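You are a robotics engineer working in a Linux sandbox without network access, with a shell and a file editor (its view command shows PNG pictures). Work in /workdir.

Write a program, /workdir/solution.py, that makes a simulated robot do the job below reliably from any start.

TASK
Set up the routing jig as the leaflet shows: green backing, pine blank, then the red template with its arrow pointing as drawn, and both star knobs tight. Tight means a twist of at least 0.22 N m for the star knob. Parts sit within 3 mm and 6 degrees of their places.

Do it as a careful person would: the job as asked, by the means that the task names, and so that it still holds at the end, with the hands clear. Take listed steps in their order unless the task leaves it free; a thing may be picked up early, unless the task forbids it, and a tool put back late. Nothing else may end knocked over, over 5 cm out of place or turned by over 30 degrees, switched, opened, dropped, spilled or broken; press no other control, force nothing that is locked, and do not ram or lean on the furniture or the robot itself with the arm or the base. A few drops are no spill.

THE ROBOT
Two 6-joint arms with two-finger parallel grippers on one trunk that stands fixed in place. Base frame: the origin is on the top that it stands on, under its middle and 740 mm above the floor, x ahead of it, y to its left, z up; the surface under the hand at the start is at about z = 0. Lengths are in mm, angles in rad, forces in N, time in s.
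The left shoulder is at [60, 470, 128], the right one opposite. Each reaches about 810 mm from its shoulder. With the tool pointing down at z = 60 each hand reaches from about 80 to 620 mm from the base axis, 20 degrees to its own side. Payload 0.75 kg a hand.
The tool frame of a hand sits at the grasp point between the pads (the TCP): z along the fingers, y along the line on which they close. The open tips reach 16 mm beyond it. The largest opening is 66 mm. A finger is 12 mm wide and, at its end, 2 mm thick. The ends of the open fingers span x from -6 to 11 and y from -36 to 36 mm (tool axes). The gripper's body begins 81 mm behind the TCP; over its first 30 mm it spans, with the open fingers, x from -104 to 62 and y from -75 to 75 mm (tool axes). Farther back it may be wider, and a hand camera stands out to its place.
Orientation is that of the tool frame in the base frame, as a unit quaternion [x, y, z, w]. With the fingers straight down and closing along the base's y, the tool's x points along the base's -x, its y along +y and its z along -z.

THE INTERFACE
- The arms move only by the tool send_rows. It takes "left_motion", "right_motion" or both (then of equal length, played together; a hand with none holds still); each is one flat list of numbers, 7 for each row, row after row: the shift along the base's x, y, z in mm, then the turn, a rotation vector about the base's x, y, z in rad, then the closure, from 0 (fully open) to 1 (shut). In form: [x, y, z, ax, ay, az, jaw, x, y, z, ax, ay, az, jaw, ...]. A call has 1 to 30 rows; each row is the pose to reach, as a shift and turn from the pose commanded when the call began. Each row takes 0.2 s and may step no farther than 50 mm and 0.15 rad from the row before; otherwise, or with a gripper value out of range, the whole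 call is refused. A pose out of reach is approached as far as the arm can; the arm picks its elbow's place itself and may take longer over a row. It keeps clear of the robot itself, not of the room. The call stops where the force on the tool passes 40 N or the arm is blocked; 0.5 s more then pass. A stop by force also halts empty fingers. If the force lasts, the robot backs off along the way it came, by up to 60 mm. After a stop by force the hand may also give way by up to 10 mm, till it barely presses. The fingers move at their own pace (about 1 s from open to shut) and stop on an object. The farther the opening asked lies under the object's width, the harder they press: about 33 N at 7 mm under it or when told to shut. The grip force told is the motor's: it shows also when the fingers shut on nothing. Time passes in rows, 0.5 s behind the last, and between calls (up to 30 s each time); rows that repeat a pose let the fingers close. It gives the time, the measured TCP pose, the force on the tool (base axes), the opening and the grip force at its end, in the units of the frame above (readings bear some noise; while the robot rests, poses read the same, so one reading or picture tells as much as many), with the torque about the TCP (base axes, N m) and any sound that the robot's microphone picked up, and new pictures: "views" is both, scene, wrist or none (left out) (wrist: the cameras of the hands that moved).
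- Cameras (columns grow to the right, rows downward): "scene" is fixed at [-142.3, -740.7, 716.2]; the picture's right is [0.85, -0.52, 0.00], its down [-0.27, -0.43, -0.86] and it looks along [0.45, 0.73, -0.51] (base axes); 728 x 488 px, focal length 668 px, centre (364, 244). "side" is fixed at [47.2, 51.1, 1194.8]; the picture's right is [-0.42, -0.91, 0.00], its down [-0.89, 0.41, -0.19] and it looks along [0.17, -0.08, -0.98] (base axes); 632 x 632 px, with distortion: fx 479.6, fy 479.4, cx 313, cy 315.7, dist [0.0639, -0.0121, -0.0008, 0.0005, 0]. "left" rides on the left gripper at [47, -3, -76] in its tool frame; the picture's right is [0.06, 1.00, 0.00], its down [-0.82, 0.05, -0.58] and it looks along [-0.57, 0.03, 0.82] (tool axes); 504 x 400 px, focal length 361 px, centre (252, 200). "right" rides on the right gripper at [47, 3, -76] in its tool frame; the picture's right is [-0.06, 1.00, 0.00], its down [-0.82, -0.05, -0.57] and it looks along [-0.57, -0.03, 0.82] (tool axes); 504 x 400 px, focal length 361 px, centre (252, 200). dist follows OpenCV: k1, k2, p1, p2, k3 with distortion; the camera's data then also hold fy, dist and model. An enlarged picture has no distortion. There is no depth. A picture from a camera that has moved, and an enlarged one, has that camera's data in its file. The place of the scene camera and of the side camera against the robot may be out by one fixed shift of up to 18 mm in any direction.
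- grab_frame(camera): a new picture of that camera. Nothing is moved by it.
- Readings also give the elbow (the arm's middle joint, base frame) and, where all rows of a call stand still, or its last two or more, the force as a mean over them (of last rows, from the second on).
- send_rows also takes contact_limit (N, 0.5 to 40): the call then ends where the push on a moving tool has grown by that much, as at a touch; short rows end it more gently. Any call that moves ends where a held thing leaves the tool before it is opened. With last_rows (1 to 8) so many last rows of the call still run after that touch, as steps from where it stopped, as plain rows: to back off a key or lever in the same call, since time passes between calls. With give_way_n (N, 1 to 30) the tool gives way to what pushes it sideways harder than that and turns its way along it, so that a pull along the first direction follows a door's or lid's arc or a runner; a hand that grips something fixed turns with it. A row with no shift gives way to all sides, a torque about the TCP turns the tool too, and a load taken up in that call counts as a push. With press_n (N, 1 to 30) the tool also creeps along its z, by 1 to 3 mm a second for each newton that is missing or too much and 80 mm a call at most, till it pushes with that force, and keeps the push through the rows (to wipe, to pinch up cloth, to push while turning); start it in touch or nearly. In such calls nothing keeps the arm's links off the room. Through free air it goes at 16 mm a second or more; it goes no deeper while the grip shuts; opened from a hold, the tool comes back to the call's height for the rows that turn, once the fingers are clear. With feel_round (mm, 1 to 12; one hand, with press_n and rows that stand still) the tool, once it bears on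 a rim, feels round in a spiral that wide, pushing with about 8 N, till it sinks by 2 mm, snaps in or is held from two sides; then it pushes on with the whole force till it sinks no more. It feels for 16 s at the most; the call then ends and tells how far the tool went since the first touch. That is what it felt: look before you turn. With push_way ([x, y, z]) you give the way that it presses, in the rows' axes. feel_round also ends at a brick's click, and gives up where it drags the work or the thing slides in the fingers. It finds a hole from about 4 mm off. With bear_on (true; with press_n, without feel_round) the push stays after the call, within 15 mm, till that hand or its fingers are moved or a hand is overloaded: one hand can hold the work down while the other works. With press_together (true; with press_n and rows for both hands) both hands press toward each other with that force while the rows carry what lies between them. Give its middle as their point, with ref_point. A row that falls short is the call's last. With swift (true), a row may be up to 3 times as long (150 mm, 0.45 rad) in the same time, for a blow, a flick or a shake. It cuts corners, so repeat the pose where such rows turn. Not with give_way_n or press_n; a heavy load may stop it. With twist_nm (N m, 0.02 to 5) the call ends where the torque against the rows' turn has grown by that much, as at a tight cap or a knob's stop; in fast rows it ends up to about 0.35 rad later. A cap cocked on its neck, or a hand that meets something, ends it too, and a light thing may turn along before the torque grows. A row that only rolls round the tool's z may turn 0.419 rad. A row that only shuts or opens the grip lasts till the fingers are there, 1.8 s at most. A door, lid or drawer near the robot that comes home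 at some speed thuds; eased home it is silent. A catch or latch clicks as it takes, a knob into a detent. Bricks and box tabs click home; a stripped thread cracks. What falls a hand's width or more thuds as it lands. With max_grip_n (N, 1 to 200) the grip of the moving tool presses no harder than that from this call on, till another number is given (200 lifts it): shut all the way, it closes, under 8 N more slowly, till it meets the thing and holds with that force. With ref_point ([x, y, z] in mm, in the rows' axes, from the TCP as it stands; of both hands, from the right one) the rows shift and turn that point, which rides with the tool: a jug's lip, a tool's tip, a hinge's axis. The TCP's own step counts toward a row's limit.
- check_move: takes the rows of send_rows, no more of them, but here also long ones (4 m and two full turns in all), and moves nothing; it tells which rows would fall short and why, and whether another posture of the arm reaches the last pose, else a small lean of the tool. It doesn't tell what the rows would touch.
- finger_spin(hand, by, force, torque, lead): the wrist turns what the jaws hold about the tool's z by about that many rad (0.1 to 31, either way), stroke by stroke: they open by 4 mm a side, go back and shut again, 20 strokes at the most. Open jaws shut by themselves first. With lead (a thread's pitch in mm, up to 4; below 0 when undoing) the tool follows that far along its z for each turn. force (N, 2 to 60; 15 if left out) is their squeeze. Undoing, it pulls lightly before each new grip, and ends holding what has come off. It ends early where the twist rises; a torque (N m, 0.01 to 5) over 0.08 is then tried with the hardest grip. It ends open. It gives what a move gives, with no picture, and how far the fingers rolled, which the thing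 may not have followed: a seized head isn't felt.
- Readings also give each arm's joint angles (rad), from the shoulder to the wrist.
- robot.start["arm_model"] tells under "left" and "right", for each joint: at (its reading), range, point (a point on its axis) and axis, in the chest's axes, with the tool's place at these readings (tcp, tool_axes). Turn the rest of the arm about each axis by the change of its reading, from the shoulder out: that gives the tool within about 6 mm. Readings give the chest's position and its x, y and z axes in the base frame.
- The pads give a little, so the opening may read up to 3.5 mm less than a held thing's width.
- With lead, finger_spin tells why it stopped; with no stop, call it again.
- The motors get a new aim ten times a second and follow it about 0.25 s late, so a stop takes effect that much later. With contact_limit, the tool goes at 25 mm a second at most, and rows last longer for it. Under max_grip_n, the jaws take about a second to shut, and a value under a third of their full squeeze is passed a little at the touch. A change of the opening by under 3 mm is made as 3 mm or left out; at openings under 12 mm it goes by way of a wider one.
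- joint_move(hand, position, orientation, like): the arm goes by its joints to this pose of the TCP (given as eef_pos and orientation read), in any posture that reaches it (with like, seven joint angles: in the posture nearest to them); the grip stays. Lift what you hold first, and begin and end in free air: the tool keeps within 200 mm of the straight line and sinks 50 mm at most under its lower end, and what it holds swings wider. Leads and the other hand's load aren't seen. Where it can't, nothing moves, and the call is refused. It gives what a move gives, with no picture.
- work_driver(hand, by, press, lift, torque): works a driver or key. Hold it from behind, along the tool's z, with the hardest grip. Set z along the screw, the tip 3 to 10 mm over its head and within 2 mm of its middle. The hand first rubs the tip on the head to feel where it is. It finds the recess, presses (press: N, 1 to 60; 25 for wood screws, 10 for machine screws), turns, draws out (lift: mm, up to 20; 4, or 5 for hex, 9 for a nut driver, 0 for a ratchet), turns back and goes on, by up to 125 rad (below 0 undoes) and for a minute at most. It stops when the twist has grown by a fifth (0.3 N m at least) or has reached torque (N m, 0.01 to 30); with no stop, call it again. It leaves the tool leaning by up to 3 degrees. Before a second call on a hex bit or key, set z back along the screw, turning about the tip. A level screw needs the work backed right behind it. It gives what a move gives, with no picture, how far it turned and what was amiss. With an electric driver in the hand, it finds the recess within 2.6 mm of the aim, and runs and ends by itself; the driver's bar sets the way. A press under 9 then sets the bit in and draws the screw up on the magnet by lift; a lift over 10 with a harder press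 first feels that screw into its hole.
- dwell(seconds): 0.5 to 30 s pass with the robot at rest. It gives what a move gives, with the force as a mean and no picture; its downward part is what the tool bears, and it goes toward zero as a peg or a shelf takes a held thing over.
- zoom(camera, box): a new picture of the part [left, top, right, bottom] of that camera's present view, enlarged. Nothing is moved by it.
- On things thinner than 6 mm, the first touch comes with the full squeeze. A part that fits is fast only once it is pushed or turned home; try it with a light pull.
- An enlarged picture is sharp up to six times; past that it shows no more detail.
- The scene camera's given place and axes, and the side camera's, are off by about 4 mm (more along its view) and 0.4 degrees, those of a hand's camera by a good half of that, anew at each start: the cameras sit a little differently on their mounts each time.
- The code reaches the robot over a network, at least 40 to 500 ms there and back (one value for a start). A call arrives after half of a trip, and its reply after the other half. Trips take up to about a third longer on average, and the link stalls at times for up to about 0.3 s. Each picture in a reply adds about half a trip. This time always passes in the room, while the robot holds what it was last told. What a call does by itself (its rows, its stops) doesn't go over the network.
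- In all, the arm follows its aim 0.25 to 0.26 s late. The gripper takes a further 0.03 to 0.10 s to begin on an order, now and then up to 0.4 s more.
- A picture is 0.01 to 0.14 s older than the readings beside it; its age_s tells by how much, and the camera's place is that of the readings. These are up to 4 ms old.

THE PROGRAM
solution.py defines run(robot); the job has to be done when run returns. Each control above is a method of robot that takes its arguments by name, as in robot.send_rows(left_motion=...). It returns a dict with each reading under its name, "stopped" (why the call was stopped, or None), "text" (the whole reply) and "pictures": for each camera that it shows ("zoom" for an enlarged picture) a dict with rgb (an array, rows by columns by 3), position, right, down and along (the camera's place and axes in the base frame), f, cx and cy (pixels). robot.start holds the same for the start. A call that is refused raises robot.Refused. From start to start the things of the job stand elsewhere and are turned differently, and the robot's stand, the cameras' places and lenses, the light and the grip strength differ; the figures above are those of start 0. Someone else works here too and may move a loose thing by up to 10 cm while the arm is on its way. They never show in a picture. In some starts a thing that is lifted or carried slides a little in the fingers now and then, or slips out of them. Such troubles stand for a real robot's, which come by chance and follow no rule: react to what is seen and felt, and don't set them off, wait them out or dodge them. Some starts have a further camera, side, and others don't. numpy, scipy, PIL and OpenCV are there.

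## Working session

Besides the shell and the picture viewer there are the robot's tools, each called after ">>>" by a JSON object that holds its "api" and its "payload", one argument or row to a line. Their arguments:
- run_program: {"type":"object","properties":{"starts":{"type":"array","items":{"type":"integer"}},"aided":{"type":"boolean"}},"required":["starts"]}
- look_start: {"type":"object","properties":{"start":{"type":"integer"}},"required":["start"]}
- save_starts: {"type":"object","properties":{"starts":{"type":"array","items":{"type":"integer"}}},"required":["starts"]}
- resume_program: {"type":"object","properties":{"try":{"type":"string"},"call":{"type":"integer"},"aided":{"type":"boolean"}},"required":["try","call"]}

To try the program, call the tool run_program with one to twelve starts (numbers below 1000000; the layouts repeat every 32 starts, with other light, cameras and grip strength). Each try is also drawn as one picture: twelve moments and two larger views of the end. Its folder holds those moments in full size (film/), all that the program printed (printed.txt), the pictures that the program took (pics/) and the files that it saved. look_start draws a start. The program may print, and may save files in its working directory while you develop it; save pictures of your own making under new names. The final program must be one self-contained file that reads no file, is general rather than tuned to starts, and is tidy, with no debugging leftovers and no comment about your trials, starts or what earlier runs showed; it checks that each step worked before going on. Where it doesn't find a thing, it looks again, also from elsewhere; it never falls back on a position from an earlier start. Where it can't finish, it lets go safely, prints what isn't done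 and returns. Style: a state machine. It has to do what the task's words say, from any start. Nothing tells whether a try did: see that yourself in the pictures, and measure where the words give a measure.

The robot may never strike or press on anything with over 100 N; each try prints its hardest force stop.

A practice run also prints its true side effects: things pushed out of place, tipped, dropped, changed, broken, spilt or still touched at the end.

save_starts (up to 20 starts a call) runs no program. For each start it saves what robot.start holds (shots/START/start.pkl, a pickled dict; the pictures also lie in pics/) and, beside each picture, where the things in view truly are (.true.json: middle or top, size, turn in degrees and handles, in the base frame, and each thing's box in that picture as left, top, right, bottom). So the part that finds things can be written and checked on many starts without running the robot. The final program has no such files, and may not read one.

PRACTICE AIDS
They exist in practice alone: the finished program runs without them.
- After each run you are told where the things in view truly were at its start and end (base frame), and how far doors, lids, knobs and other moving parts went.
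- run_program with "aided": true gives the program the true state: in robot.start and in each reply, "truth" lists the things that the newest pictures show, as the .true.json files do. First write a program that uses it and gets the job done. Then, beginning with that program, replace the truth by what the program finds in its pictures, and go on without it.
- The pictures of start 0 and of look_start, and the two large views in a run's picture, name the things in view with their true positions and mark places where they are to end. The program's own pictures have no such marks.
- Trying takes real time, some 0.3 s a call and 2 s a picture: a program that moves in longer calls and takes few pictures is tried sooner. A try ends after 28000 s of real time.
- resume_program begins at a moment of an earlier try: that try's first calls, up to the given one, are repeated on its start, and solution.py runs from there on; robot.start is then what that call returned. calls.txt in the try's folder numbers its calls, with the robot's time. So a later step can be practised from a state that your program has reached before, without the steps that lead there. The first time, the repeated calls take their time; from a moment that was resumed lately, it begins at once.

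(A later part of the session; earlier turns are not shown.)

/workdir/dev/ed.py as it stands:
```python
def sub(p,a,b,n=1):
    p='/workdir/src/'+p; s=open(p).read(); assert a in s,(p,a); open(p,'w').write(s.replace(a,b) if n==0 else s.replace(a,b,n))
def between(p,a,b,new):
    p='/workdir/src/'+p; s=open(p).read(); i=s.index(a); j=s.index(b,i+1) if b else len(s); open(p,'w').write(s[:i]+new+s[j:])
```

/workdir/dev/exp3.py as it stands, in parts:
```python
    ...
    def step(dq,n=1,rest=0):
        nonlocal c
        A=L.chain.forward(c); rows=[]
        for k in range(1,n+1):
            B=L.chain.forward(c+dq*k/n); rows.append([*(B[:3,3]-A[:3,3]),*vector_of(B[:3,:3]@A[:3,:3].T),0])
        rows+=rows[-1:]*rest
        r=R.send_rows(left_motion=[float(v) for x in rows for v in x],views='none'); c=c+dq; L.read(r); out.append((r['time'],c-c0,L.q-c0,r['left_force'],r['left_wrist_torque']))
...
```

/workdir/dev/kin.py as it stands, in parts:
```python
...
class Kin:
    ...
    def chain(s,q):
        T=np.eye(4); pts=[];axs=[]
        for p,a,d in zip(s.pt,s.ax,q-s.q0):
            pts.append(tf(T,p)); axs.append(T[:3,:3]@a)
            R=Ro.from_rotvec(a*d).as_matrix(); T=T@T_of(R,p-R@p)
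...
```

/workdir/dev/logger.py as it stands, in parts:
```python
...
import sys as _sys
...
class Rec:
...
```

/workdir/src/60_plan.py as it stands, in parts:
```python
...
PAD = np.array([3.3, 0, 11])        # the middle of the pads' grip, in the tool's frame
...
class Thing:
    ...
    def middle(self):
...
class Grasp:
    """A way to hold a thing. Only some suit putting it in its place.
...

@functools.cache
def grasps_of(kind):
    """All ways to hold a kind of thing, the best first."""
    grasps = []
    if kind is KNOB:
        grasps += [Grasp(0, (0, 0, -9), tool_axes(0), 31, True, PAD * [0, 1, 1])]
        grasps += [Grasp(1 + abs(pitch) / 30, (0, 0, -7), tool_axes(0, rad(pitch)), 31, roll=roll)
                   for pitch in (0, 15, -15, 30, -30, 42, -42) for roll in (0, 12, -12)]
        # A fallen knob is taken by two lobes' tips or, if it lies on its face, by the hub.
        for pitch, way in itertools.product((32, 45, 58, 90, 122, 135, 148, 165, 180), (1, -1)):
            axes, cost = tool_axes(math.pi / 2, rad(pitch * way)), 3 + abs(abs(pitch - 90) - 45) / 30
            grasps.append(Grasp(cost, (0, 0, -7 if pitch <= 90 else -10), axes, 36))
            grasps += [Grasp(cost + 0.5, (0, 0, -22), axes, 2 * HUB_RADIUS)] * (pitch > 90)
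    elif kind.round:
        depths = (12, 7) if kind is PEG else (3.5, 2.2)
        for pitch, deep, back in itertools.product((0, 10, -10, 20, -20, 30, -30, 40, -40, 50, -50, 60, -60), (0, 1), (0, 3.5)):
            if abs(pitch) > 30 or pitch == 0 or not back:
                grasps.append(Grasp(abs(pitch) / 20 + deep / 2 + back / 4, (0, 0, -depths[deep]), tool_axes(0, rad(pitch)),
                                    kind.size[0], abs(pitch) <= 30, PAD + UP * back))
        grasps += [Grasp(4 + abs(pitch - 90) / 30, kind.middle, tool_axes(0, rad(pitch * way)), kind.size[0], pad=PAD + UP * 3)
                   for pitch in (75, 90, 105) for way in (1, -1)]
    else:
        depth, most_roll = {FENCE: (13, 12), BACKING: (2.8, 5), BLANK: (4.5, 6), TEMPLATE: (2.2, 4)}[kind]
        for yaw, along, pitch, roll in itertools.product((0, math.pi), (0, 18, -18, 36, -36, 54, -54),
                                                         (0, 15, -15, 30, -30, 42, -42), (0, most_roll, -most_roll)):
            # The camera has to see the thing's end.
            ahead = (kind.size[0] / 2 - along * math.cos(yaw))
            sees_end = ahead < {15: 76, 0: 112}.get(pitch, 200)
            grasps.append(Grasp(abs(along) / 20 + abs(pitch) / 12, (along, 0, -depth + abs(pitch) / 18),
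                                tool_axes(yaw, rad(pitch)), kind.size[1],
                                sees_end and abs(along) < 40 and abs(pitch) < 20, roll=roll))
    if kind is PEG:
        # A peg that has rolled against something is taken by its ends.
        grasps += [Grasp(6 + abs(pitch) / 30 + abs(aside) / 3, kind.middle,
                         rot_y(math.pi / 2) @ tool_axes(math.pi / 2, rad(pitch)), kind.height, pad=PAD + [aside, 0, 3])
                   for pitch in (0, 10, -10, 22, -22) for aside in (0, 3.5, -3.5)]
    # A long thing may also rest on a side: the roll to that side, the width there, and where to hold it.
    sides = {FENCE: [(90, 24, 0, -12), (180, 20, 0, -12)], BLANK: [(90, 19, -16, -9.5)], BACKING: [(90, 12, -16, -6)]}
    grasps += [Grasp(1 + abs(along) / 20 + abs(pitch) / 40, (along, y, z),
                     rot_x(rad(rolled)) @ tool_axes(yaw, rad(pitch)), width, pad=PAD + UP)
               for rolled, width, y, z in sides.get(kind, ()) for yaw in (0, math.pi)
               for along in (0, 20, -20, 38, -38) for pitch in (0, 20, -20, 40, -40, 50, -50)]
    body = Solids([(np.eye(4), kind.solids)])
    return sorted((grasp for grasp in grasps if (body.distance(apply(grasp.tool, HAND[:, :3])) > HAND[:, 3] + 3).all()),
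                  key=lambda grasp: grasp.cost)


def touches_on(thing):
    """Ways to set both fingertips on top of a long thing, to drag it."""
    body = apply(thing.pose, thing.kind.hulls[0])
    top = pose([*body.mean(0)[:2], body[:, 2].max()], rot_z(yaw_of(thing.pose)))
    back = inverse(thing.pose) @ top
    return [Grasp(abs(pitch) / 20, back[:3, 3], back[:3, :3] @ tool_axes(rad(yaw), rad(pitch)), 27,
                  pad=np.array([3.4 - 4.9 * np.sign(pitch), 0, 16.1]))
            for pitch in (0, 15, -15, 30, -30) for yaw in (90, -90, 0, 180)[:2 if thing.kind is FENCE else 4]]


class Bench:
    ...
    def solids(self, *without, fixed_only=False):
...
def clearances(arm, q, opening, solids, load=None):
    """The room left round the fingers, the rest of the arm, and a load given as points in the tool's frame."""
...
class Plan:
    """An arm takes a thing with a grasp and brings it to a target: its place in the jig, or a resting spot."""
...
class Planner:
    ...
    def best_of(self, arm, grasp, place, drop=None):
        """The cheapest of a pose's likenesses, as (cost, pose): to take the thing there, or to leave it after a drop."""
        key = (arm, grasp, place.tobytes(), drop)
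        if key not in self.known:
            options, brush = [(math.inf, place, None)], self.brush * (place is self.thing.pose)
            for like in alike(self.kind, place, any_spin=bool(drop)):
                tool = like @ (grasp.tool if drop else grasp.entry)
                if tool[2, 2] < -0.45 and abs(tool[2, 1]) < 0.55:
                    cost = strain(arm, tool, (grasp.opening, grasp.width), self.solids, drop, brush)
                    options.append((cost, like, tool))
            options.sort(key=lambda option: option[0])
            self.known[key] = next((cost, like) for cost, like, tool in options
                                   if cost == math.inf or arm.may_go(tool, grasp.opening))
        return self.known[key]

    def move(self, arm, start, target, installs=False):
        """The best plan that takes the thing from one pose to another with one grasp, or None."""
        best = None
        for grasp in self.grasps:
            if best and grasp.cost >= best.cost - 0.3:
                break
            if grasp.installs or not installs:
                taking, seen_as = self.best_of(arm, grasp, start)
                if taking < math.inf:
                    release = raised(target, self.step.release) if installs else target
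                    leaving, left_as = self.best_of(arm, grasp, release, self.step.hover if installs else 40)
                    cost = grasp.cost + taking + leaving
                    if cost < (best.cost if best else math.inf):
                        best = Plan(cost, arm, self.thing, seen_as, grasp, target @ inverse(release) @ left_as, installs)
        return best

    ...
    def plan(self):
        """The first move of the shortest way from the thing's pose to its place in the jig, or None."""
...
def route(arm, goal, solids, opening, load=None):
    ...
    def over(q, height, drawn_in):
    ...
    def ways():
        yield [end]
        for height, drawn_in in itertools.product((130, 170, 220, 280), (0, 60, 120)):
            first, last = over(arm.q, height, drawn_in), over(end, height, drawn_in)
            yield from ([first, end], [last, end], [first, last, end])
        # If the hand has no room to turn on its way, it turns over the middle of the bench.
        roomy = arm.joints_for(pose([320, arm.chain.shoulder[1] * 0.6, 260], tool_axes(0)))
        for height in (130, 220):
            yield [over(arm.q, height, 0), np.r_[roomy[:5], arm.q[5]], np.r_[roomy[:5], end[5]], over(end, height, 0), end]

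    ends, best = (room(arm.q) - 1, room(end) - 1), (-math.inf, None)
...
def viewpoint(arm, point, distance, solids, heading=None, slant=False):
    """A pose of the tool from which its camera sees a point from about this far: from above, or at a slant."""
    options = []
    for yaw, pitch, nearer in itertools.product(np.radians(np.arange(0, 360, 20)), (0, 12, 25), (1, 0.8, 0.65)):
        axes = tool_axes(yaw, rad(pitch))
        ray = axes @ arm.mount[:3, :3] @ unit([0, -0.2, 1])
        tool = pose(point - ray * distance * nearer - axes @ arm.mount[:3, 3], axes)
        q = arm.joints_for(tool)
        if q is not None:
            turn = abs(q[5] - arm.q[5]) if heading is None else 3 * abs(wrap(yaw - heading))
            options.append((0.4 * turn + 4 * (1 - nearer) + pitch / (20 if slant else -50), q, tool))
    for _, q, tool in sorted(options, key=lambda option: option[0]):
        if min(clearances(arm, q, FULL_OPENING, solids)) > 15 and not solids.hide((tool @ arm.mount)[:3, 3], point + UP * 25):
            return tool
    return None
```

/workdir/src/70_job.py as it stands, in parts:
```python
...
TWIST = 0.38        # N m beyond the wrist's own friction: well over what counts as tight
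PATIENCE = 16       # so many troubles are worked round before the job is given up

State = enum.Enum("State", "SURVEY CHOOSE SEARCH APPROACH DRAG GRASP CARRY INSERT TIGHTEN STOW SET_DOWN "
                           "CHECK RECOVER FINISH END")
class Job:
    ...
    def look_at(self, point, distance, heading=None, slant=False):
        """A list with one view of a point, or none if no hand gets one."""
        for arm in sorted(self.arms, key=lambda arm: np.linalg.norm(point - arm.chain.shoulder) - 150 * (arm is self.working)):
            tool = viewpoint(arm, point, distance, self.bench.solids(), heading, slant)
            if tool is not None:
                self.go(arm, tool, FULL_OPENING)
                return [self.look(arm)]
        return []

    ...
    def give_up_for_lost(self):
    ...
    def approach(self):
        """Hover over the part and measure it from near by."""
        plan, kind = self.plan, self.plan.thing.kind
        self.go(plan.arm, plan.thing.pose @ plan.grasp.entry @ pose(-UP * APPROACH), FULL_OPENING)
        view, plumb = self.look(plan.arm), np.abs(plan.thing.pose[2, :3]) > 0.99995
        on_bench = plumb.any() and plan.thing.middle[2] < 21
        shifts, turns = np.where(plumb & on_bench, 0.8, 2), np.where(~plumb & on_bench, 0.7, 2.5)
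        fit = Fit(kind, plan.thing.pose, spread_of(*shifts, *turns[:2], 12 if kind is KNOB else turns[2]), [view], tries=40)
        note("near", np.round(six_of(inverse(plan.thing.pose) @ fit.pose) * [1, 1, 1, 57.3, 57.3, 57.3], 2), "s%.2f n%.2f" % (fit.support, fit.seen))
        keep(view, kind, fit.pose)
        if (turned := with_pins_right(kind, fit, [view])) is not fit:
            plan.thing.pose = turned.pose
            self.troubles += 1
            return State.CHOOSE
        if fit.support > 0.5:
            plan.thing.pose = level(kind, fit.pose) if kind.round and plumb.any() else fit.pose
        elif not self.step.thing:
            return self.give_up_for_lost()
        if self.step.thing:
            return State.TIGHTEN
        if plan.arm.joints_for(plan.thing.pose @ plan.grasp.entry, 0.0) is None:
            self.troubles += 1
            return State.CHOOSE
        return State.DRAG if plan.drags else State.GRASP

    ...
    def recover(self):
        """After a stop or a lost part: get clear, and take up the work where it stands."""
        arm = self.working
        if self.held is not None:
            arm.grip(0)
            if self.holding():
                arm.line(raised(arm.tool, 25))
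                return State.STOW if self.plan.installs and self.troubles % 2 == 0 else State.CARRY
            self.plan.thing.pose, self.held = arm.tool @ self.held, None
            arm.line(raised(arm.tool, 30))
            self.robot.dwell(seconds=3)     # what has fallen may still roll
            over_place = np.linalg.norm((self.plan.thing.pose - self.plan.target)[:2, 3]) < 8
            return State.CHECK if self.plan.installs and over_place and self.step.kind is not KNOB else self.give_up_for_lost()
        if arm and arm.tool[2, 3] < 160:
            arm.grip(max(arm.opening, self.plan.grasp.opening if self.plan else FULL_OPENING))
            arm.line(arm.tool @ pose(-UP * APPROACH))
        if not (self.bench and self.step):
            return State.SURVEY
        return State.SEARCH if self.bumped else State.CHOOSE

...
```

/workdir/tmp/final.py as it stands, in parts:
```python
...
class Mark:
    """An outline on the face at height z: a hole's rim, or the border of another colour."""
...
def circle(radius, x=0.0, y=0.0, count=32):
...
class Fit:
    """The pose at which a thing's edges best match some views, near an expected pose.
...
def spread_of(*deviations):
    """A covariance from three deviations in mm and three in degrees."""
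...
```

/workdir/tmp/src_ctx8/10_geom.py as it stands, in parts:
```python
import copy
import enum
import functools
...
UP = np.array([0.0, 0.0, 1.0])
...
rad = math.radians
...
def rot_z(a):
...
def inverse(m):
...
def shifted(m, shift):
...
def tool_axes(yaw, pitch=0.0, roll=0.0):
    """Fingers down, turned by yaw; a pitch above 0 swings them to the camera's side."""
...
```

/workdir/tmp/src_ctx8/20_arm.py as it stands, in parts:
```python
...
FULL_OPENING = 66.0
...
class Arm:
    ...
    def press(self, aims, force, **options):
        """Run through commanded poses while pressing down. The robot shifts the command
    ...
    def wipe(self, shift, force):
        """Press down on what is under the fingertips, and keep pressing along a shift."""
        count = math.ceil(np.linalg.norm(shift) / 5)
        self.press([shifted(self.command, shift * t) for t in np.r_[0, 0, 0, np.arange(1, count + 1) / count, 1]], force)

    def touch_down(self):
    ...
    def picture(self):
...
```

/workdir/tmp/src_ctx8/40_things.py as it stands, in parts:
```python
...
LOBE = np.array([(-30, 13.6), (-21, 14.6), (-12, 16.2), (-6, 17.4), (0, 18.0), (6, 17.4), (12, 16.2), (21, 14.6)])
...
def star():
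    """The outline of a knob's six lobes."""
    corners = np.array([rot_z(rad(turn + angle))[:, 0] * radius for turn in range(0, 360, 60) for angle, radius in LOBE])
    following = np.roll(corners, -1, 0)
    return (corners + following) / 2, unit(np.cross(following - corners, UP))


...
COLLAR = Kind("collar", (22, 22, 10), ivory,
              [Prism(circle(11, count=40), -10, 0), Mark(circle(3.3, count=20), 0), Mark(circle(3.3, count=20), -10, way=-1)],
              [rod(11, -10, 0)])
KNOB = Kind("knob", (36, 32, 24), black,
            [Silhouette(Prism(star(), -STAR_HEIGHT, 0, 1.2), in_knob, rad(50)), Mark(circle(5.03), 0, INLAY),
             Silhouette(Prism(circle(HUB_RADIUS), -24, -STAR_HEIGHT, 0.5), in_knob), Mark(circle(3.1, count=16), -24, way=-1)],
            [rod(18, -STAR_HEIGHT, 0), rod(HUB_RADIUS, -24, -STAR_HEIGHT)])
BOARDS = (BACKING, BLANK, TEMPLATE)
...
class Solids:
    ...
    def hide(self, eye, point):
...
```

```bash
cd /workdir; cat > tmp/e1.py <<'E'
from ed import *
sub('10_geom.py','import copy\n','''"""Set up the routing jig: fence, two pegs, backing, blank, template, two collars and two tight star knobs.

The hand cameras find the base and the parts by fitting their edges; the base also serves to calibrate
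the soft arms. Each part is then measured from near by, taken, measured in the fingers, put in by the
left hand and checked in a new picture. A part that is out of that hand's reach, or lies the wrong way,
is first moved to a free spot. A part that has moved or fallen is looked for again.
The state machine is the class Job, at the end of the file.
"""

import copy
''')
sub('20_arm.py','''        self.press([shifted(self.command, shift * t) for t in np.r_[0, 0, 0, np.arange(1, count + 1) / count, 1]], force)
''','''        shares = np.r_[0, 0, 0, np.arange(1, count + 1) / count, 1]
        self.press([shifted(self.command, shift * share) for share in shares], force)
''')
sub('40_things.py','''    corners = np.array([rot_z(rad(turn + angle))[:, 0] * radius for turn in range(0, 360, 60) for angle, radius in LOBE])
''','''    corners = np.array([rot_z(rad(turn + angle))[:, 0] * radius
                        for turn in range(0, 360, 60) for angle, radius in LOBE])
''')
sub('40_things.py','''Mark(circle(3.3, count=20), 0), Mark(circle(3.3, count=20), -10, way=-1)],
              [rod''','''Mark(circle(3.3, count=20), 0),
               Mark(circle(3.3, count=20), -10, way=-1)],
              [rod''')
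sub('40_things.py','''0.5), in_knob), Mark(circle(3.1''','''0.5), in_knob),
             Mark(circle(3.1''')
between('60_plan.py','''        for pitch, deep, back in itertools.product((0, 10''','''    else:
        depth, most_roll''','''        for pitch, deep, back in itertools.product(both_ways(10, 20, 30, 40, 50, 60), (0, 1), (0, 3.5)):
            if abs(pitch) > 30 or pitch == 0 or not back:
                grasps.append(Grasp(abs(pitch) / 20 + deep / 2 + back / 4, (0, 0, -depths[deep]),
                                    tool_axes(0, rad(pitch)), kind.size[0], abs(pitch) <= 30, PAD + UP * back))
        # One that lies on its side is taken across its middle.
        grasps += [Grasp(4 + abs(pitch - 90) / 30, kind.middle, tool_axes(0, rad(pitch * way)), kind.size[0],
                         pad=PAD + UP * 3) for pitch in (75, 90, 105) for way in (1, -1)]
''')
sub('60_plan.py','''@functools.cache
''','''def both_ways(*sizes):
    """Zero, then each size in both directions."""
    return (0, *(size * way for size in sizes for way in (1, -1)))


@functools.cache
''')
sub('60_plan.py','for pitch in (0, 15, -15, 30, -30, 42, -42) for roll in (0, 12, -12)]','for pitch in both_ways(15, 30, 42) for roll in both_ways(12)]')
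sub('60_plan.py','''itertools.product((0, math.pi), (0, 18, -18, 36, -36, 54, -54),
                                                         (0, 15, -15, 30, -30, 42, -42), (0, most_roll, -most_roll)):''','''itertools.product((0, math.pi), both_ways(18, 36, 54),
                                                         both_ways(15, 30, 42), both_ways(most_roll)):''')
sub('60_plan.py','for pitch in (0, 10, -10, 22, -22) for aside in (0, 3.5, -3.5)]','for pitch in both_ways(10, 22) for aside in both_ways(3.5)]')
sub('60_plan.py','for along in (0, 20, -20, 38, -38) for pitch in (0, 20, -20, 40, -40, 50, -50)]','for along in both_ways(20, 38) for pitch in both_ways(20, 40, 50)]')
sub('60_plan.py','for pitch in (0, 15, -15, 30, -30) for yaw','for pitch in both_ways(15, 30) for yaw')
sub('60_plan.py','''"""The cheapest of a pose's likenesses, as (cost, pose): to take the thing there, or to leave it after a drop."""''','''"""The cheapest of a pose's likenesses, as (cost, pose): to take the thing there, or to lower it there."""''')
sub('60_plan.py','''                        best = Plan(cost, arm, self.thing, seen_as, grasp, target @ inverse(release) @ left_as, installs)
''','''                        goal = target @ inverse(release) @ left_as
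                        best = Plan(cost, arm, self.thing, seen_as, grasp, goal, installs)
''')
sub('60_plan.py','''            yield [over(arm.q, height, 0), np.r_[roomy[:5], arm.q[5]], np.r_[roomy[:5], end[5]], over(end, height, 0), end]
''','''            turning = [np.r_[roomy[:5], q[5]] for q in (arm.q, end)]
            yield [over(arm.q, height, 0), *turning, over(end, height, 0), end]
''')
sub('60_plan.py','''        if min(clearances(arm, q, FULL_OPENING, solids)) > 15 and not solids.hide((tool @ arm.mount)[:3, 3], point + UP * 25):
''','''        eye = (tool @ arm.mount)[:3, 3]
        if min(clearances(arm, q, FULL_OPENING, solids)) > 15 and not solids.hide(eye, point + UP * 25):
''')
J='70_job.py'
sub(J,'''        for arm in sorted(self.arms, key=lambda arm: np.linalg.norm(point - arm.chain.shoulder) - 150 * (arm is self.working)):
''','''        def effort(arm):
            return np.linalg.norm(point - arm.chain.shoulder) - 150 * (arm is self.working)

        for arm in sorted(self.arms, key=effort):
''')
sub(J,'''        fit = Fit(kind, plan.thing.pose, spread_of(*shifts, *turns[:2], 12 if kind is KNOB else turns[2]), [view], tries=40)
''','''        spread = spread_of(*shifts, *turns[:2], 12 if kind is KNOB else turns[2])
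        fit = Fit(kind, plan.thing.pose, spread, [view], tries=40)
''')
sub(J,'''            return State.CHECK if self.plan.installs and over_place and self.step.kind is not KNOB else self.give_up_for_lost()
''','''            if self.plan.installs and over_place and self.step.kind is not KNOB:
                return State.CHECK
            return self.give_up_for_lost()
''')
sub(J,'''PATIENCE = 16       # so many troubles are worked round before the job is given up''','''PATIENCE = 16       # so many troubles are worked round before the job is given up; a step done halves them''')
E
PYTHONPATH=dev python3 tmp/e1.py; python3 dev/final.py tmp/final.py; python3 dev/build.py dev/logger.py dev/devrun.py; ls dev/inject* dev/exp.py dev/retwist 2>&1
```

```text
2107 lines; long: []
never read: ['_', '__init__', 'approach', 'check', 'finish', 'insert', 'recover', 'search', 'set_down', 'stow', 'survey', 'tighten']
unused in edges {'eye'}
undefined: []
ls: cannot access 'dev/exp.py': No such file or directory
ls: cannot access 'dev/retwist': No such file or directory
dev/inject.off
```

>>> {"api": "run_program", "payload": {
  "starts": [192,193,195,196,202,203,206,211,212,213,214,215]
}}

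```text
start 192: the program ran to its end; ended at 692 s after 351 calls; force stops 0; side effects: none; picture: runs/035_start192/film.png
truly, at the start (base frame, mm): aluminum fence middle [166.0, 99.0, 18.0], turned -113.0 degrees; fiberboard backing middle [541.0, 512.0, 6.0], turned -5.0 degrees; pine blank middle [306.0, -65.0, 10.0], turned -179.0 degrees; arrow template middle [374.0, 423.0, 16.0], turned -6.0 degrees; stop peg middle [472.0, 271.0, 20.0], turned 157.0 degrees; spacer collar middle [279.0, 145.0, 5.0], turned -176.0 degrees; stop peg middle [489.0, 192.0, 20.0], turned 24.0 degrees; spacer collar middle [412.0, 496.0, 5.0], turned 138.0 degrees; star knob middle [230.0, 448.0, 12.0], turned 61.0 degrees; star knob middle [259.0, 321.0, 12.0], turned -114.0 degrees; thumb nut middle [424.0, -401.0, 149.0], turned -90.0 degrees; lantern roof middle [378.0, -355.0, 165.0], turned -90.0 degrees; amber pane middle [378.0, -401.0, 78.0], turned 0.0 degrees; thumb nut middle [332.0, -309.0, 149.0], turned -90.0 degrees; amber pane middle [332.0, -355.0, 78.0], turned -90.0 degrees; lantern frame middle [378.0, -355.0, 76.0], turned -90.0 degrees
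truly, at the end (base frame, mm): aluminum fence middle [427.0, 245.0, 25.0], turned 90.0 degrees; fiberboard backing middle [388.0, 245.0, 24.0], turned -90.0 degrees; pine blank middle [387.0, 244.0, 39.0], turned -90.0 degrees; arrow template middle [389.0, 245.0, 53.0], turned -90.0 degrees; stop peg middle [353.0, 290.0, 24.0], turned -121.0 degrees; spacer collar middle [388.0, 325.0, 62.0], turned -130.0 degrees; stop peg middle [353.0, 200.0, 24.0], turned 118.0 degrees; spacer collar middle [388.0, 166.0, 62.0], turned 94.0 degrees; star knob middle [388.0, 166.0, 79.0], turned 146.0 degrees; star knob middle [388.0, 325.0, 79.0], turned 28.0 degrees; thumb nut middle [332.0, -309.0, 149.0], turned -90.0 degrees; lantern roof middle [378.0, -355.0, 165.0], turned -90.0 degrees; thumb nut middle [424.0, -401.0, 149.0], turned -90.0 degrees; amber pane middle [332.0, -355.0, 78.0], turned -90.0 degrees; lantern frame middle [378.0, -355.0, 76.0], turned -90.0 degrees; template rest middle [374.0, 423.0, 6.0], turned -6.0 degrees
The jig is set up.

start 193: the program ran to its end; ended at 713 s after 370 calls; force stops 0; side effects: none; picture: runs/035_start193/film.png
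truly, at the start (base frame, mm): aluminum fence middle [350.0, -28.0, 27.0], turned -1.0 degrees; fiberboard backing middle [363.0, 498.0, 6.0], turned -10.0 degrees; pine blank middle [196.0, -168.0, 10.0], turned 8.0 degrees; arrow template middle [362.0, 377.0, 16.0], turned -2.0 degrees; stop peg middle [177.0, 7.0, 20.0], turned 171.0 degrees; spacer collar middle [196.0, 214.0, 5.0], turned 50.0 degrees; stop peg middle [119.0, 8.0, 20.0], turned -50.0 degrees; spacer collar middle [452.0, 268.0, 5.0], turned 39.0 degrees; star knob middle [166.0, 304.0, 12.0], turned 9.0 degrees; star knob middle [109.0, 222.0, 12.0], turned -168.0 degrees; cracked pane middle [358.0, -233.0, 67.0], turned 0.0 degrees; peg holder middle [350.0, -5.0, 10.0], turned -91.0 degrees; pane stand middle [358.0, -230.0, 15.0], turned 0.0 degrees; template rest middle [362.0, 377.0, 6.0], turned -2.0 degrees; thumb nut middle [282.0, -359.0, 149.0], turned -90.0 degrees; routing jig leaflet middle [600.0, 222.0, 133.0], turned -89.0 degrees
truly, at the end (base frame, mm): aluminum fence middle [376.0, 195.0, 25.0], turned -90.0 degrees; fiberboard backing middle [337.0, 195.0, 24.0], turned -90.0 degrees; pine blank middle [336.0, 195.0, 39.0], turned 90.0 degrees; arrow template middle [338.0, 195.0, 53.0], turned -90.0 degrees; stop peg middle [303.0, 240.0, 24.0], turned 155.0 degrees; spacer collar middle [338.0, 275.0, 62.0], turned 80.0 degrees; stop peg middle [303.0, 150.0, 24.0], turned -85.0 degrees; spacer collar middle [338.0, 116.0, 62.0], turned 127.0 degrees; star knob middle [338.0, 275.0, 79.0], turned 140.0 degrees; star knob middle [338.0, 116.0, 79.0], turned -42.0 degrees; thumb nut middle [282.0, -359.0, 149.0], turned -90.0 degrees; lantern roof middle [328.0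, -405.0, 165.0], turned -90.0 degrees; thumb nut middle [374.0, -451.0, 149.0], turned -90.0 degrees; amber pane middle [282.0, -405.0, 78.0], turned -90.0 degrees; amber pane middle [328.0, -359.0, 78.0], turned -180.0 degrees; lantern frame middle [328.0, -405.0, 76.0], turned -90.0 degrees
The jig is set up.

start 195: the program ran to its end; ended at 932 s after 466 calls; force stops 0; side effects: none; picture: runs/035_start195/film.png
truly, at the start (base frame, mm): aluminum fence middle [281.0, 83.0, 27.0], turned 10.0 degrees; fiberboard backing middle [348.0, 605.0, 6.0], turned 120.0 degrees; pine blank middle [157.0, -11.0, 10.0], turned -174.0 degrees; arrow template middle [263.0, 466.0, 16.0], turned 2.0 degrees; stop peg middle [421.0, 478.0, 20.0], turned 146.0 degrees; spacer collar middle [239.0, 545.0, 5.0], turned -130.0 degrees; stop peg middle [370.0, 393.0, 20.0], turned -162.0 degrees; spacer collar middle [22.0, 293.0, 5.0], turned 85.0 degrees; star knob middle [134.0, 289.0, 12.0], turned -67.0 degrees; star knob middle [390.0, 296.0, 12.0], turned 0.0 degrees; lantern leaflet middle [542.0, -455.0, 133.0], turned -90.0 degrees; amber pane middle [278.0, -351.0, 78.0], turned 0.0 degrees; lantern roof middle [278.0, -305.0, 165.0], turned -90.0 degrees; scrap tray middle [308.0, -540.0, 13.0], turned -90.0 degrees; lantern frame middle [278.0, -305.0, 76.0], turned -90.0 degrees; amber pane middle [232.0, -305.0, 78.0], turned -90.0 degrees
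truly, at the end (base frame, mm): aluminum fence middle [327.0, 295.0, 25.0], turned -90.0 degrees; fiberboard backing middle [287.0, 295.0, 24.0], turned 90.0 degrees; pine blank middle [287.0, 296.0, 39.0], turned 90.0 degrees; arrow template middle [288.0, 295.0, 53.0], turned -90.0 degrees; stop peg middle [253.0, 250.0, 24.0], turned -48.0 degrees; spacer collar middle [288.0, 374.0, 62.0], turned 172.0 degrees; stop peg middle [253.0, 340.0, 24.0], turned -131.0 degrees; spacer collar middle [288.0, 216.0, 62.0], turned 68.0 degrees; star knob middle [288.0, 375.0, 79.0], turned 98.0 degrees; star knob middle [288.0, 215.0, 79.0], turned -101.0 degrees; thumb nut middle [324.0, -351.0, 149.0], turned -90.0 degrees; lantern roof middle [278.0, -305.0, 165.0], turned -90.0 degrees; thumb nut middle [232.0, -259.0, 149.0], turned -90.0 degrees; amber pane middle [278.0, -351.0, 78.0], turned 0.0 degrees; amber pane middle [232.0, -305.0, 78.0], turned -90.0 degrees; amber pane middle [278.0, -259.0, 78.0], turned -180.0 degrees
Stopped: something blocks the hand
Stopped: something blocks the hand
The jig is set up.

start 196: the program ran to its end; ended at 743 s after 373 calls; force stops 0; side effects: none; picture: runs/035_start196/film.png
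truly, at the start (base frame, mm): aluminum fence middle [433.0, -1.0, 27.0], turned 2.0 degrees; fiberboard backing middle [444.0, 499.0, 6.0], turned -65.0 degrees; pine blank middle [327.0, -140.0, 10.0], turned -7.0 degrees; arrow template middle [398.0, 378.0, 16.0], turned 0.0 degrees; stop peg middle [225.0, 205.0, 20.0], turned 75.0 degrees; spacer collar middle [226.0, 100.0, 5.0], turned -55.0 degrees; stop peg middle [308.0, 18.0, 20.0], turned -39.0 degrees; spacer collar middle [197.0, 165.0, 5.0], turned 17.0 degrees; star knob middle [257.0, 318.0, 12.0], turned -41.0 degrees; star knob middle [494.0, 119.0, 12.0], turned -15.0 degrees; peg holder middle [433.0, 22.0, 10.0], turned -88.0 degrees; cracked pane middle [408.0, -233.0, 67.0], turned 0.0 degrees; pane stand middle [408.0, -230.0, 15.0], turned 0.0 degrees; thumb nut middle [332.0, -359.0, 149.0], turned -90.0 degrees; template rest middle [398.0, 378.0, 6.0], turned 0.0 degrees; amber pane middle [378.0, -359.0, 78.0], turned -180.0 degrees
truly, at the end (base frame, mm): aluminum fence middle [426.0, 195.0, 25.0], turned -90.0 degrees; fiberboard backing middle [387.0, 194.0, 24.0], turned -90.0 degrees; pine blank middle [387.0, 196.0, 39.0], turned -90.0 degrees; arrow template middle [388.0, 196.0, 53.0], turned -90.0 degrees; stop peg middle [353.0, 150.0, 24.0], turned 91.0 degrees; spacer collar middle [388.0, 116.0, 62.0], turned -43.0 degrees; stop peg middle [353.0, 240.0, 24.0], turned -74.0 degrees; spacer collar middle [388.0, 275.0, 62.0], turned 39.0 degrees; star knob middle [388.0, 275.0, 79.0], turned 95.0 degrees; star knob middle [388.0, 116.0, 79.0], turned 144.0 degrees; thumb nut middle [332.0, -359.0, 149.0], turned -90.0 degrees; lantern roof middle [378.0, -405.0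, 165.0], turned -90.0 degrees; thumb nut middle [424.0, -451.0, 149.0], turned -90.0 degrees; amber pane middle [332.0, -405.0, 78.0], turned -90.0 degrees; amber pane middle [378.0, -359.0, 78.0], turned -180.0 degrees; lantern frame middle [378.0, -405.0, 76.0], turned -90.0 degrees
The jig is set up.

start 202: the program ran to its end; ended at 762 s after 373 calls; force stops 0; side effects: none; picture: runs/035_start202/film.png
truly, at the start (base frame, mm): aluminum fence middle [411.0, 240.0, 25.0], turned 170.0 degrees; fiberboard backing middle [406.0, 588.0, 6.0], turned -161.0 degrees; pine blank middle [444.0, -31.0, 10.0], turned 19.0 degrees; arrow template middle [408.0, 475.0, 16.0], turned -5.0 degrees; stop peg middle [173.0, 37.0, 20.0], turned 106.0 degrees; spacer collar middle [254.0, 278.0, 5.0], turned 160.0 degrees; stop peg middle [218.0, 361.0, 20.0], turned -102.0 degrees; spacer collar middle [174.0, 236.0, 5.0], turned 109.0 degrees; star knob middle [200.0, 419.0, 12.0], turned -153.0 degrees; star knob middle [255.0, 120.0, 12.0], turned -8.0 degrees; thumb nut middle [424.0, -351.0, 149.0], turned -90.0 degrees; amber pane middle [378.0, -351.0, 78.0], turned 0.0 degrees; lantern roof middle [378.0, -305.0, 165.0], turned -90.0 degrees; scrap tray middle [408.0, -540.0, 13.0], turned -90.0 degrees; amber pane middle [332.0, -305.0, 78.0], turned -90.0 degrees; thumb nut middle [332.0, -259.0, 149.0], turned -90.0 degrees
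truly, at the end (base frame, mm): aluminum fence middle [427.0, 295.0, 25.0], turned 90.0 degrees; fiberboard backing middle [388.0, 296.0, 24.0], turned 90.0 degrees; pine blank middle [387.0, 294.0, 39.0], turned 90.0 degrees; arrow template middle [388.0, 294.0, 53.0], turned -90.0 degrees; stop peg middle [353.0, 250.0, 24.0], turned 120.0 degrees; spacer collar middle [388.0, 374.0, 62.0], turned -172.0 degrees; stop peg middle [353.0, 340.0, 24.0], turned -59.0 degrees; spacer collar middle [388.0, 216.0, 62.0], turned 127.0 degrees; star knob middle [388.0, 216.0, 79.0], turned -29.0 degrees; star knob middle [388.0, 375.0, 79.0], turned 155.0 degrees; lantern roof middle [378.0, -305.0, 165.0], turned -90.0 degrees; thumb nut middle [332.0, -259.0, 149.0], turned -90.0 degrees; thumb nut middle [424.0, -351.0, 149.0], turned -90.0 degrees; amber pane middle [332.0, -305.0, 78.0], turned -90.0 degrees; amber pane middle [378.0, -259.0, 78.0], turned -180.0 degrees; lantern frame middle [378.0, -305.0, 76.0], turned -90.0 degrees
The jig is set up.

start 203: the program ran to its end; ended at 770 s after 378 calls; force stops 0; side effects: none; picture: runs/035_start203/film.png
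truly, at the start (base frame, mm): aluminum fence middle [165.0, 94.0, 18.0], turned 9.0 degrees; fiberboard backing middle [538.0, 489.0, 6.0], turned 126.0 degrees; pine blank middle [432.0, -98.0, 10.0], turned 5.0 degrees; arrow template middle [348.0, 418.0, 16.0], turned 8.0 degrees; stop peg middle [249.0, 210.0, 20.0], turned -104.0 degrees; spacer collar middle [98.0, 268.0, 5.0], turned -177.0 degrees; stop peg middle [311.0, 279.0, 20.0], turned -16.0 degrees; spacer collar middle [287.0, -79.0, 5.0], turned 1.0 degrees; star knob middle [219.0, 268.0, 12.0], turned -168.0 degrees; star knob middle [159.0, 153.0, 12.0], turned -83.0 degrees; thumb nut middle [424.0, -401.0, 149.0], turned -90.0 degrees; lantern roof middle [378.0, -355.0, 165.0], turned -90.0 degrees; amber pane middle [378.0, -401.0, 78.0], turned 0.0 degrees; thumb nut middle [332.0, -309.0, 149.0], turned -90.0 degrees; amber pane middle [332.0, -355.0, 78.0], turned -90.0 degrees; amber pane middle [378.0, -309.0, 78.0], turned -180.0 degrees
truly, at the end (base frame, mm): aluminum fence middle [427.0, 245.0, 25.0], turned -90.0 degrees; fiberboard backing middle [387.0, 245.0, 24.0], turned 90.0 degrees; pine blank middle [388.0, 244.0, 39.0], turned -90.0 degrees; arrow template middle [388.0, 246.0, 53.0], turned -90.0 degrees; stop peg middle [353.0, 290.0, 24.0], turned -28.0 degrees; spacer collar middle [388.0, 166.0, 62.0], turned 157.0 degrees; stop peg middle [353.0, 200.0, 24.0], turned -31.0 degrees; spacer collar middle [388.0, 325.0, 62.0], turned 35.0 degrees; star knob middle [388.0, 325.0, 79.0], turned -22.0 degrees; star knob middle [388.0, 166.0, 79.0], turned 86.0 degrees; thumb nut middle [332.0, -309.0, 149.0], turned -90.0 degrees; lantern roof middle [378.0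, -355.0, 165.0], turned -90.0 degrees; thumb nut middle [424.0, -401.0, 149.0], turned -90.0 degrees; amber pane middle [332.0, -355.0, 78.0], turned -90.0 degrees; amber pane middle [378.0, -401.0, 78.0], turned 0.0 degrees; amber pane middle [378.0, -309.0, 78.0], turned -180.0 degrees
The jig is set up.

start 206: the program ran to its end; ended at 1335 s after 1031 calls; force stops 0; side effects: none; picture: runs/035_start206/film.png
truly, at the start (base frame, mm): aluminum fence middle [192.0, -29.0, 10.0], turned 89.0 degrees; fiberboard backing middle [442.0, 242.0, 6.0], turned -86.0 degrees; pine blank middle [356.0, -138.0, 10.0], turned 5.0 degrees; arrow template middle [370.0, 410.0, 16.0], turned -1.0 degrees; stop peg middle [462.0, 24.0, 20.0], turned -109.0 degrees; spacer collar middle [446.0, 25.0, 5.0], turned -175.0 degrees; stop peg middle [248.0, -103.0, 6.0], turned 16.0 degrees; spacer collar middle [229.0, 384.0, 5.0], turned -167.0 degrees; star knob middle [211.0, 190.0, 12.0], turned 177.0 degrees; star knob middle [178.0, 272.0, 12.0], turned 109.0 degrees; peg holder middle [307.0, -22.0, 10.0], turned -91.0 degrees; cracked pane middle [358.0, -233.0, 67.0], turned 0.0 degrees; routing jig leaflet middle [593.0, 176.0, 133.0], turned -89.0 degrees; pane stand middle [358.0, -230.0, 15.0], turned 0.0 degrees; template rest middle [370.0, 410.0, 6.0], turned -1.0 degrees; amber pane middle [328.0, -359.0, 78.0], turned -180.0 degrees
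truly, at the end (base frame, mm): 
Stopped: stopped in row 6 (left hand): the held thing left the tool; the commanded pose is now the measured one
Stopped: stopped in row 4 (left hand): the held thing left the tool; the commanded pose is now the measured one
Stopped: stopped in row 17 (left hand): the held thing left the tool; the commanded pose is now the measured one
The right peg is not in its place.
Stopped: stopped in row 6 (left hand): the held thing left the tool; the commanded pose is now the measured one
The jig is set up.

start 211: the program ran to its end; ended at 890 s after 468 calls; force stops 0; side effects: none; picture: runs/035_start211/film.png
truly, at the start (base frame, mm): aluminum fence middle [213.0, 125.0, 23.0], turned -129.0 degrees; fiberboard backing middle [244.0, 521.0, 6.0], turned 170.0 degrees; pine blank middle [422.0, -124.0, 10.0], turned -4.0 degrees; arrow template middle [374.0, 382.0, 16.0], turned 2.0 degrees; stop peg middle [214.0, 230.0, 20.0], turned -162.0 degrees; spacer collar middle [448.0, 140.0, 5.0], turned -164.0 degrees; stop peg middle [468.0, -5.0, 20.0], turned -23.0 degrees; spacer collar middle [257.0, 172.0, 5.0], turned -177.0 degrees; star knob middle [213.0, 394.0, 12.0], turned -145.0 degrees; star knob middle [115.0, 202.0, 12.0], turned -94.0 degrees; thumb nut middle [374.0, -451.0, 149.0], turned -90.0 degrees; lantern roof middle [328.0, -405.0, 165.0], turned -90.0 degrees; thumb nut middle [282.0, -359.0, 149.0], turned -90.0 degrees; amber pane middle [328.0, -359.0, 78.0], turned -180.0 degrees; amber pane middle [282.0, -405.0, 78.0], turned -90.0 degrees; lantern frame middle [328.0, -405.0, 76.0], turned -90.0 degrees
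truly, at the end (base frame, mm): aluminum fence middle [377.0, 195.0, 25.0], turned -90.0 degrees; fiberboard backing middle [338.0, 196.0, 24.0], turned 90.0 degrees; pine blank middle [338.0, 193.0, 39.0], turned 90.0 degrees; arrow template middle [339.0, 195.0, 53.0], turned -90.0 degrees; stop peg middle [303.0, 240.0, 24.0], turned 165.0 degrees; spacer collar middle [338.0, 274.0, 62.0], turned -51.0 degrees; stop peg middle [303.0, 150.0, 24.0], turned 122.0 degrees; spacer collar middle [337.0, 115.0, 62.0], turned -57.0 degrees; star knob middle [338.0, 275.0, 79.0], turned -43.0 degrees; star knob middle [338.0, 116.0, 79.0], turned 12.0 degrees; thumb nut middle [282.0, -359.0, 149.0], turned -90.0 degrees; lantern roof middle [328.0, -405.0, 165.0], turned -90.0 degrees; thumb nut middle [374.0, -451.0, 149.0], turned -90.0 degrees; amber pane middle [282.0, -405.0, 78.0], turned -90.0 degrees; amber pane middle [328.0, -359.0, 78.0], turned -180.0 degrees; lantern frame middle [328.0, -405.0, 76.0], turned -90.0 degrees
The jig is set up.

start 212: the program ran to its end; ended at 689 s after 381 calls; force stops 0; side effects: none; picture: runs/035_start212/film.png
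truly, at the start (base frame, mm): aluminum fence middle [373.0, -30.0, 27.0], turned -3.0 degrees; fiberboard backing middle [385.0, 476.0, 6.0], turned 18.0 degrees; pine blank middle [388.0, -146.0, 10.0], turned 4.0 degrees; arrow template middle [378.0, 378.0, 16.0], turned -3.0 degrees; stop peg middle [122.0, 80.0, 20.0], turned 42.0 degrees; spacer collar middle [444.0, 315.0, 5.0], turned -71.0 degrees; stop peg middle [207.0, 109.0, 20.0], turned -111.0 degrees; spacer collar middle [212.0, 346.0, 5.0], turned -11.0 degrees; star knob middle [447.0, 165.0, 12.0], turned -91.0 degrees; star knob middle [217.0, 229.0, 12.0], turned 118.0 degrees; cracked pane middle [358.0, -233.0, 67.0], turned 0.0 degrees; peg holder middle [374.0, -7.0, 10.0], turned -93.0 degrees; pane stand middle [358.0, -230.0, 15.0], turned 0.0 degrees; template rest middle [378.0, 378.0, 6.0], turned -3.0 degrees; routing jig leaflet middle [592.0, 195.0, 133.0], turned -90.0 degrees; amber pane middle [328.0, -359.0, 78.0], turned -180.0 degrees
truly, at the end (base frame, mm): aluminum fence middle [377.0, 195.0, 25.0], turned 90.0 degrees; fiberboard backing middle [337.0, 196.0, 24.0], turned -90.0 degrees; pine blank middle [337.0, 196.0, 39.0], turned 90.0 degrees; arrow template middle [338.0, 195.0, 53.0], turned -90.0 degrees; stop peg middle [303.0, 150.0, 24.0], turned 27.0 degrees; spacer collar middle [337.0, 275.0, 62.0], turned 23.0 degrees; stop peg middle [303.0, 240.0, 24.0], turned -129.0 degrees; spacer collar middle [337.0, 115.0, 62.0], turned -6.0 degrees; star knob middle [338.0, 116.0, 79.0], turned 75.0 degrees; star knob middle [338.0, 275.0, 79.0], turned -91.0 degrees; thumb nut middle [282.0, -359.0, 149.0], turned -90.0 degrees; lantern roof middle [328.0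, -405.0, 165.0], turned -90.0 degrees; thumb nut middle [374.0, -451.0, 149.0], turned -90.0 degrees; amber pane middle [282.0, -405.0, 78.0], turned -90.0 degrees; amber pane middle [328.0, -359.0, 78.0], turned -180.0 degrees; lantern frame middle [328.0, -405.0, 76.0], turned -90.0 degrees
The jig is set up.

start 213: the program ran to its end; ended at 998 s after 506 calls; force stops 0; side effects: none; picture: runs/035_start213/film.png
truly, at the start (base frame, mm): aluminum fence middle [173.0, 188.0, 18.0], turned -6.0 degrees; fiberboard backing middle [296.0, 508.0, 6.0], turned -130.0 degrees; pine blank middle [395.0, -154.0, 10.0], turned 1.0 degrees; arrow template middle [364.0, 374.0, 16.0], turned -6.0 degrees; stop peg middle [112.0, 79.0, 20.0], turned 22.0 degrees; spacer collar middle [113.0, 261.0, 5.0], turned -110.0 degrees; stop peg middle [488.0, -64.0, 20.0], turned -127.0 degrees; spacer collar middle [462.0, 134.0, 5.0], turned -66.0 degrees; star knob middle [438.0, 237.0, 12.0], turned 69.0 degrees; star knob middle [202.0, 86.0, 12.0], turned 149.0 degrees; peg holder middle [348.0, -10.0, 10.0], turned -90.0 degrees; cracked pane middle [358.0, -233.0, 67.0], turned 0.0 degrees; pane stand middle [358.0, -230.0, 15.0], turned 0.0 degrees; thumb nut middle [282.0, -359.0, 149.0], turned -90.0 degrees; amber pane middle [328.0, -359.0, 78.0], turned -180.0 degrees; template rest middle [364.0, 374.0, 6.0], turned -6.0 degrees
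truly, at the end (base frame, mm): aluminum fence middle [377.0, 195.0, 25.0], turned -90.0 degrees; fiberboard backing middle [338.0, 194.0, 24.0], turned -90.0 degrees; pine blank middle [337.0, 196.0, 39.0], turned 90.0 degrees; arrow template middle [338.0, 195.0, 53.0], turned -90.0 degrees; stop peg middle [303.0, 240.0, 24.0], turned -56.0 degrees; spacer collar middle [338.0, 116.0, 62.0], turned -114.0 degrees; stop peg middle [303.0, 150.0, 24.0], turned -20.0 degrees; spacer collar middle [338.0, 274.0, 62.0], turned 38.0 degrees; star knob middle [338.0, 116.0, 79.0], turned -42.0 degrees; star knob middle [338.0, 275.0, 79.0], turned -43.0 degrees; thumb nut middle [282.0, -359.0, 149.0], turned -90.0 degrees; lantern roof middle [328.0, -405.0, 165.0], turned -90.0 degrees; thumb nut middle [374.0, -451.0, 149.0], turned -90.0 degrees; amber pane middle [282.0, -405.0, 78.0], turned -90.0 degrees; amber pane middle [328.0, -359.0, 78.0], turned -180.0 degrees; lantern frame middle [328.0, -405.0, 76.0], turned -90.0 degrees
Stopped: stopped in row 20 (left hand): the held thing left the tool; the commanded pose is now the measured one
The fence is not in its place.
Stopped: stopped in row 4 (left hand): the held thing left the tool; the commanded pose is now the measured one
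Stopped: stopped in row 4 (left hand): the held thing left the tool; the commanded pose is now the measured one
Stopped: stopped in row 12 (left hand): the held thing left the tool; the commanded pose is now the measured one
The right peg is not in its place.
The jig is set up.

start 214: the program ran to its end; ended at 652 s after 351 calls; force stops 0; side effects: none; picture: runs/035_start214/film.png
truly, at the start (base frame, mm): aluminum fence middle [173.0, -63.0, 18.0], turned 82.0 degrees; fiberboard backing middle [286.0, 481.0, 6.0], turned -24.0 degrees; pine blank middle [362.0, -139.0, 10.0], turned 12.0 degrees; arrow template middle [323.0, 380.0, 16.0], turned 0.0 degrees; stop peg middle [451.0, 222.0, 20.0], turned 78.0 degrees; spacer collar middle [195.0, 120.0, 5.0], turned 61.0 degrees; stop peg middle [439.0, 161.0, 20.0], turned -28.0 degrees; spacer collar middle [227.0, 197.0, 5.0], turned -47.0 degrees; star knob middle [205.0, 267.0, 12.0], turned -74.0 degrees; star knob middle [182.0, 57.0, 12.0], turned -83.0 degrees; peg holder middle [348.0, -10.0, 10.0], turned -90.0 degrees; template rest middle [323.0, 380.0, 6.0], turned 0.0 degrees; cracked pane middle [358.0, -233.0, 67.0], turned 0.0 degrees; pane stand middle [358.0, -230.0, 15.0], turned 0.0 degrees; routing jig leaflet middle [598.0, 240.0, 133.0], turned -90.0 degrees; thumb nut middle [282.0, -359.0, 149.0], turned -90.0 degrees
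truly, at the end (base frame, mm): aluminum fence middle [377.0, 195.0, 25.0], turned 90.0 degrees; fiberboard backing middle [339.0, 194.0, 24.0], turned -90.0 degrees; pine blank middle [338.0, 196.0, 39.0], turned -90.0 degrees; arrow template middle [339.0, 195.0, 53.0], turned -90.0 degrees; stop peg middle [303.0, 150.0, 24.0], turned 78.0 degrees; spacer collar middle [338.0, 115.0, 62.0], turned 76.0 degrees; stop peg middle [303.0, 240.0, 24.0], turned -73.0 degrees; spacer collar middle [338.0, 275.0, 62.0], turned -10.0 degrees; star knob middle [338.0, 116.0, 79.0], turned 78.0 degrees; star knob middle [338.0, 275.0, 79.0], turned 80.0 degrees; thumb nut middle [282.0, -359.0, 149.0], turned -90.0 degrees; lantern roof middle [328.0, -405.0, 165.0], turned -90.0 degrees; thumb nut middle [374.0, -451.0, 149.0], turned -90.0 degrees; amber pane middle [282.0, -405.0, 78.0], turned -90.0 degrees; amber pane middle [328.0, -359.0, 78.0], turned -180.0 degrees; lantern frame middle [328.0, -405.0, 76.0], turned -90.0 degrees
The jig is set up.

start 215: the program ran to its end; ended at 636 s after 363 calls; force stops 0; side effects: none; picture: runs/035_start215/film.png
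truly, at the start (base frame, mm): aluminum fence middle [140.0, 158.0, 18.0], turned 51.0 degrees; fiberboard backing middle [338.0, 496.0, 6.0], turned -17.0 degrees; pine blank middle [360.0, -110.0, 10.0], turned 8.0 degrees; arrow template middle [255.0, 375.0, 16.0], turned 11.0 degrees; stop peg middle [438.0, 116.0, 20.0], turned -171.0 degrees; spacer collar middle [215.0, 26.0, 5.0], turned 139.0 degrees; stop peg middle [232.0, 169.0, 20.0], turned -167.0 degrees; spacer collar middle [174.0, 93.0, 5.0], turned 90.0 degrees; star knob middle [437.0, 251.0, 12.0], turned -177.0 degrees; star knob middle [197.0, -41.0, 12.0], turned -42.0 degrees; peg holder middle [348.0, -10.0, 10.0], turned -90.0 degrees; cracked pane middle [358.0, -233.0, 67.0], turned 0.0 degrees; pane stand middle [358.0, -230.0, 15.0], turned 0.0 degrees; template rest middle [255.0, 375.0, 6.0], turned 11.0 degrees; routing jig leaflet middle [591.0, 238.0, 133.0], turned -87.0 degrees; amber pane middle [328.0, -359.0, 78.0], turned -180.0 degrees
truly, at the end (base frame, mm): aluminum fence middle [376.0, 195.0, 25.0], turned 90.0 degrees; fiberboard backing middle [337.0, 194.0, 24.0], turned -90.0 degrees; pine blank middle [336.0, 193.0, 39.0], turned -90.0 degrees; arrow template middle [338.0, 195.0, 53.0], turned -90.0 degrees; stop peg middle [303.0, 150.0, 24.0], turned -176.0 degrees; spacer collar middle [338.0, 116.0, 62.0], turned 167.0 degrees; stop peg middle [303.0, 240.0, 24.0], turned 164.0 degrees; spacer collar middle [339.0, 275.0, 62.0], turned 130.0 degrees; star knob middle [338.0, 116.0, 79.0], turned 138.0 degrees; star knob middle [338.0, 275.0, 79.0], turned 138.0 degrees; thumb nut middle [282.0, -359.0, 149.0], turned -90.0 degrees; lantern roof middle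 [328.0, -405.0, 165.0], turned -90.0 degrees; thumb nut middle [374.0, -451.0, 149.0], turned -90.0 degrees; amber pane middle [328.0, -359.0, 78.0], turned -180.0 degrees; amber pane middle [282.0, -405.0, 78.0], turned -90.0 degrees; lantern frame middle [328.0, -405.0, 76.0], turned -90.0 degrees
The jig is set up.
```

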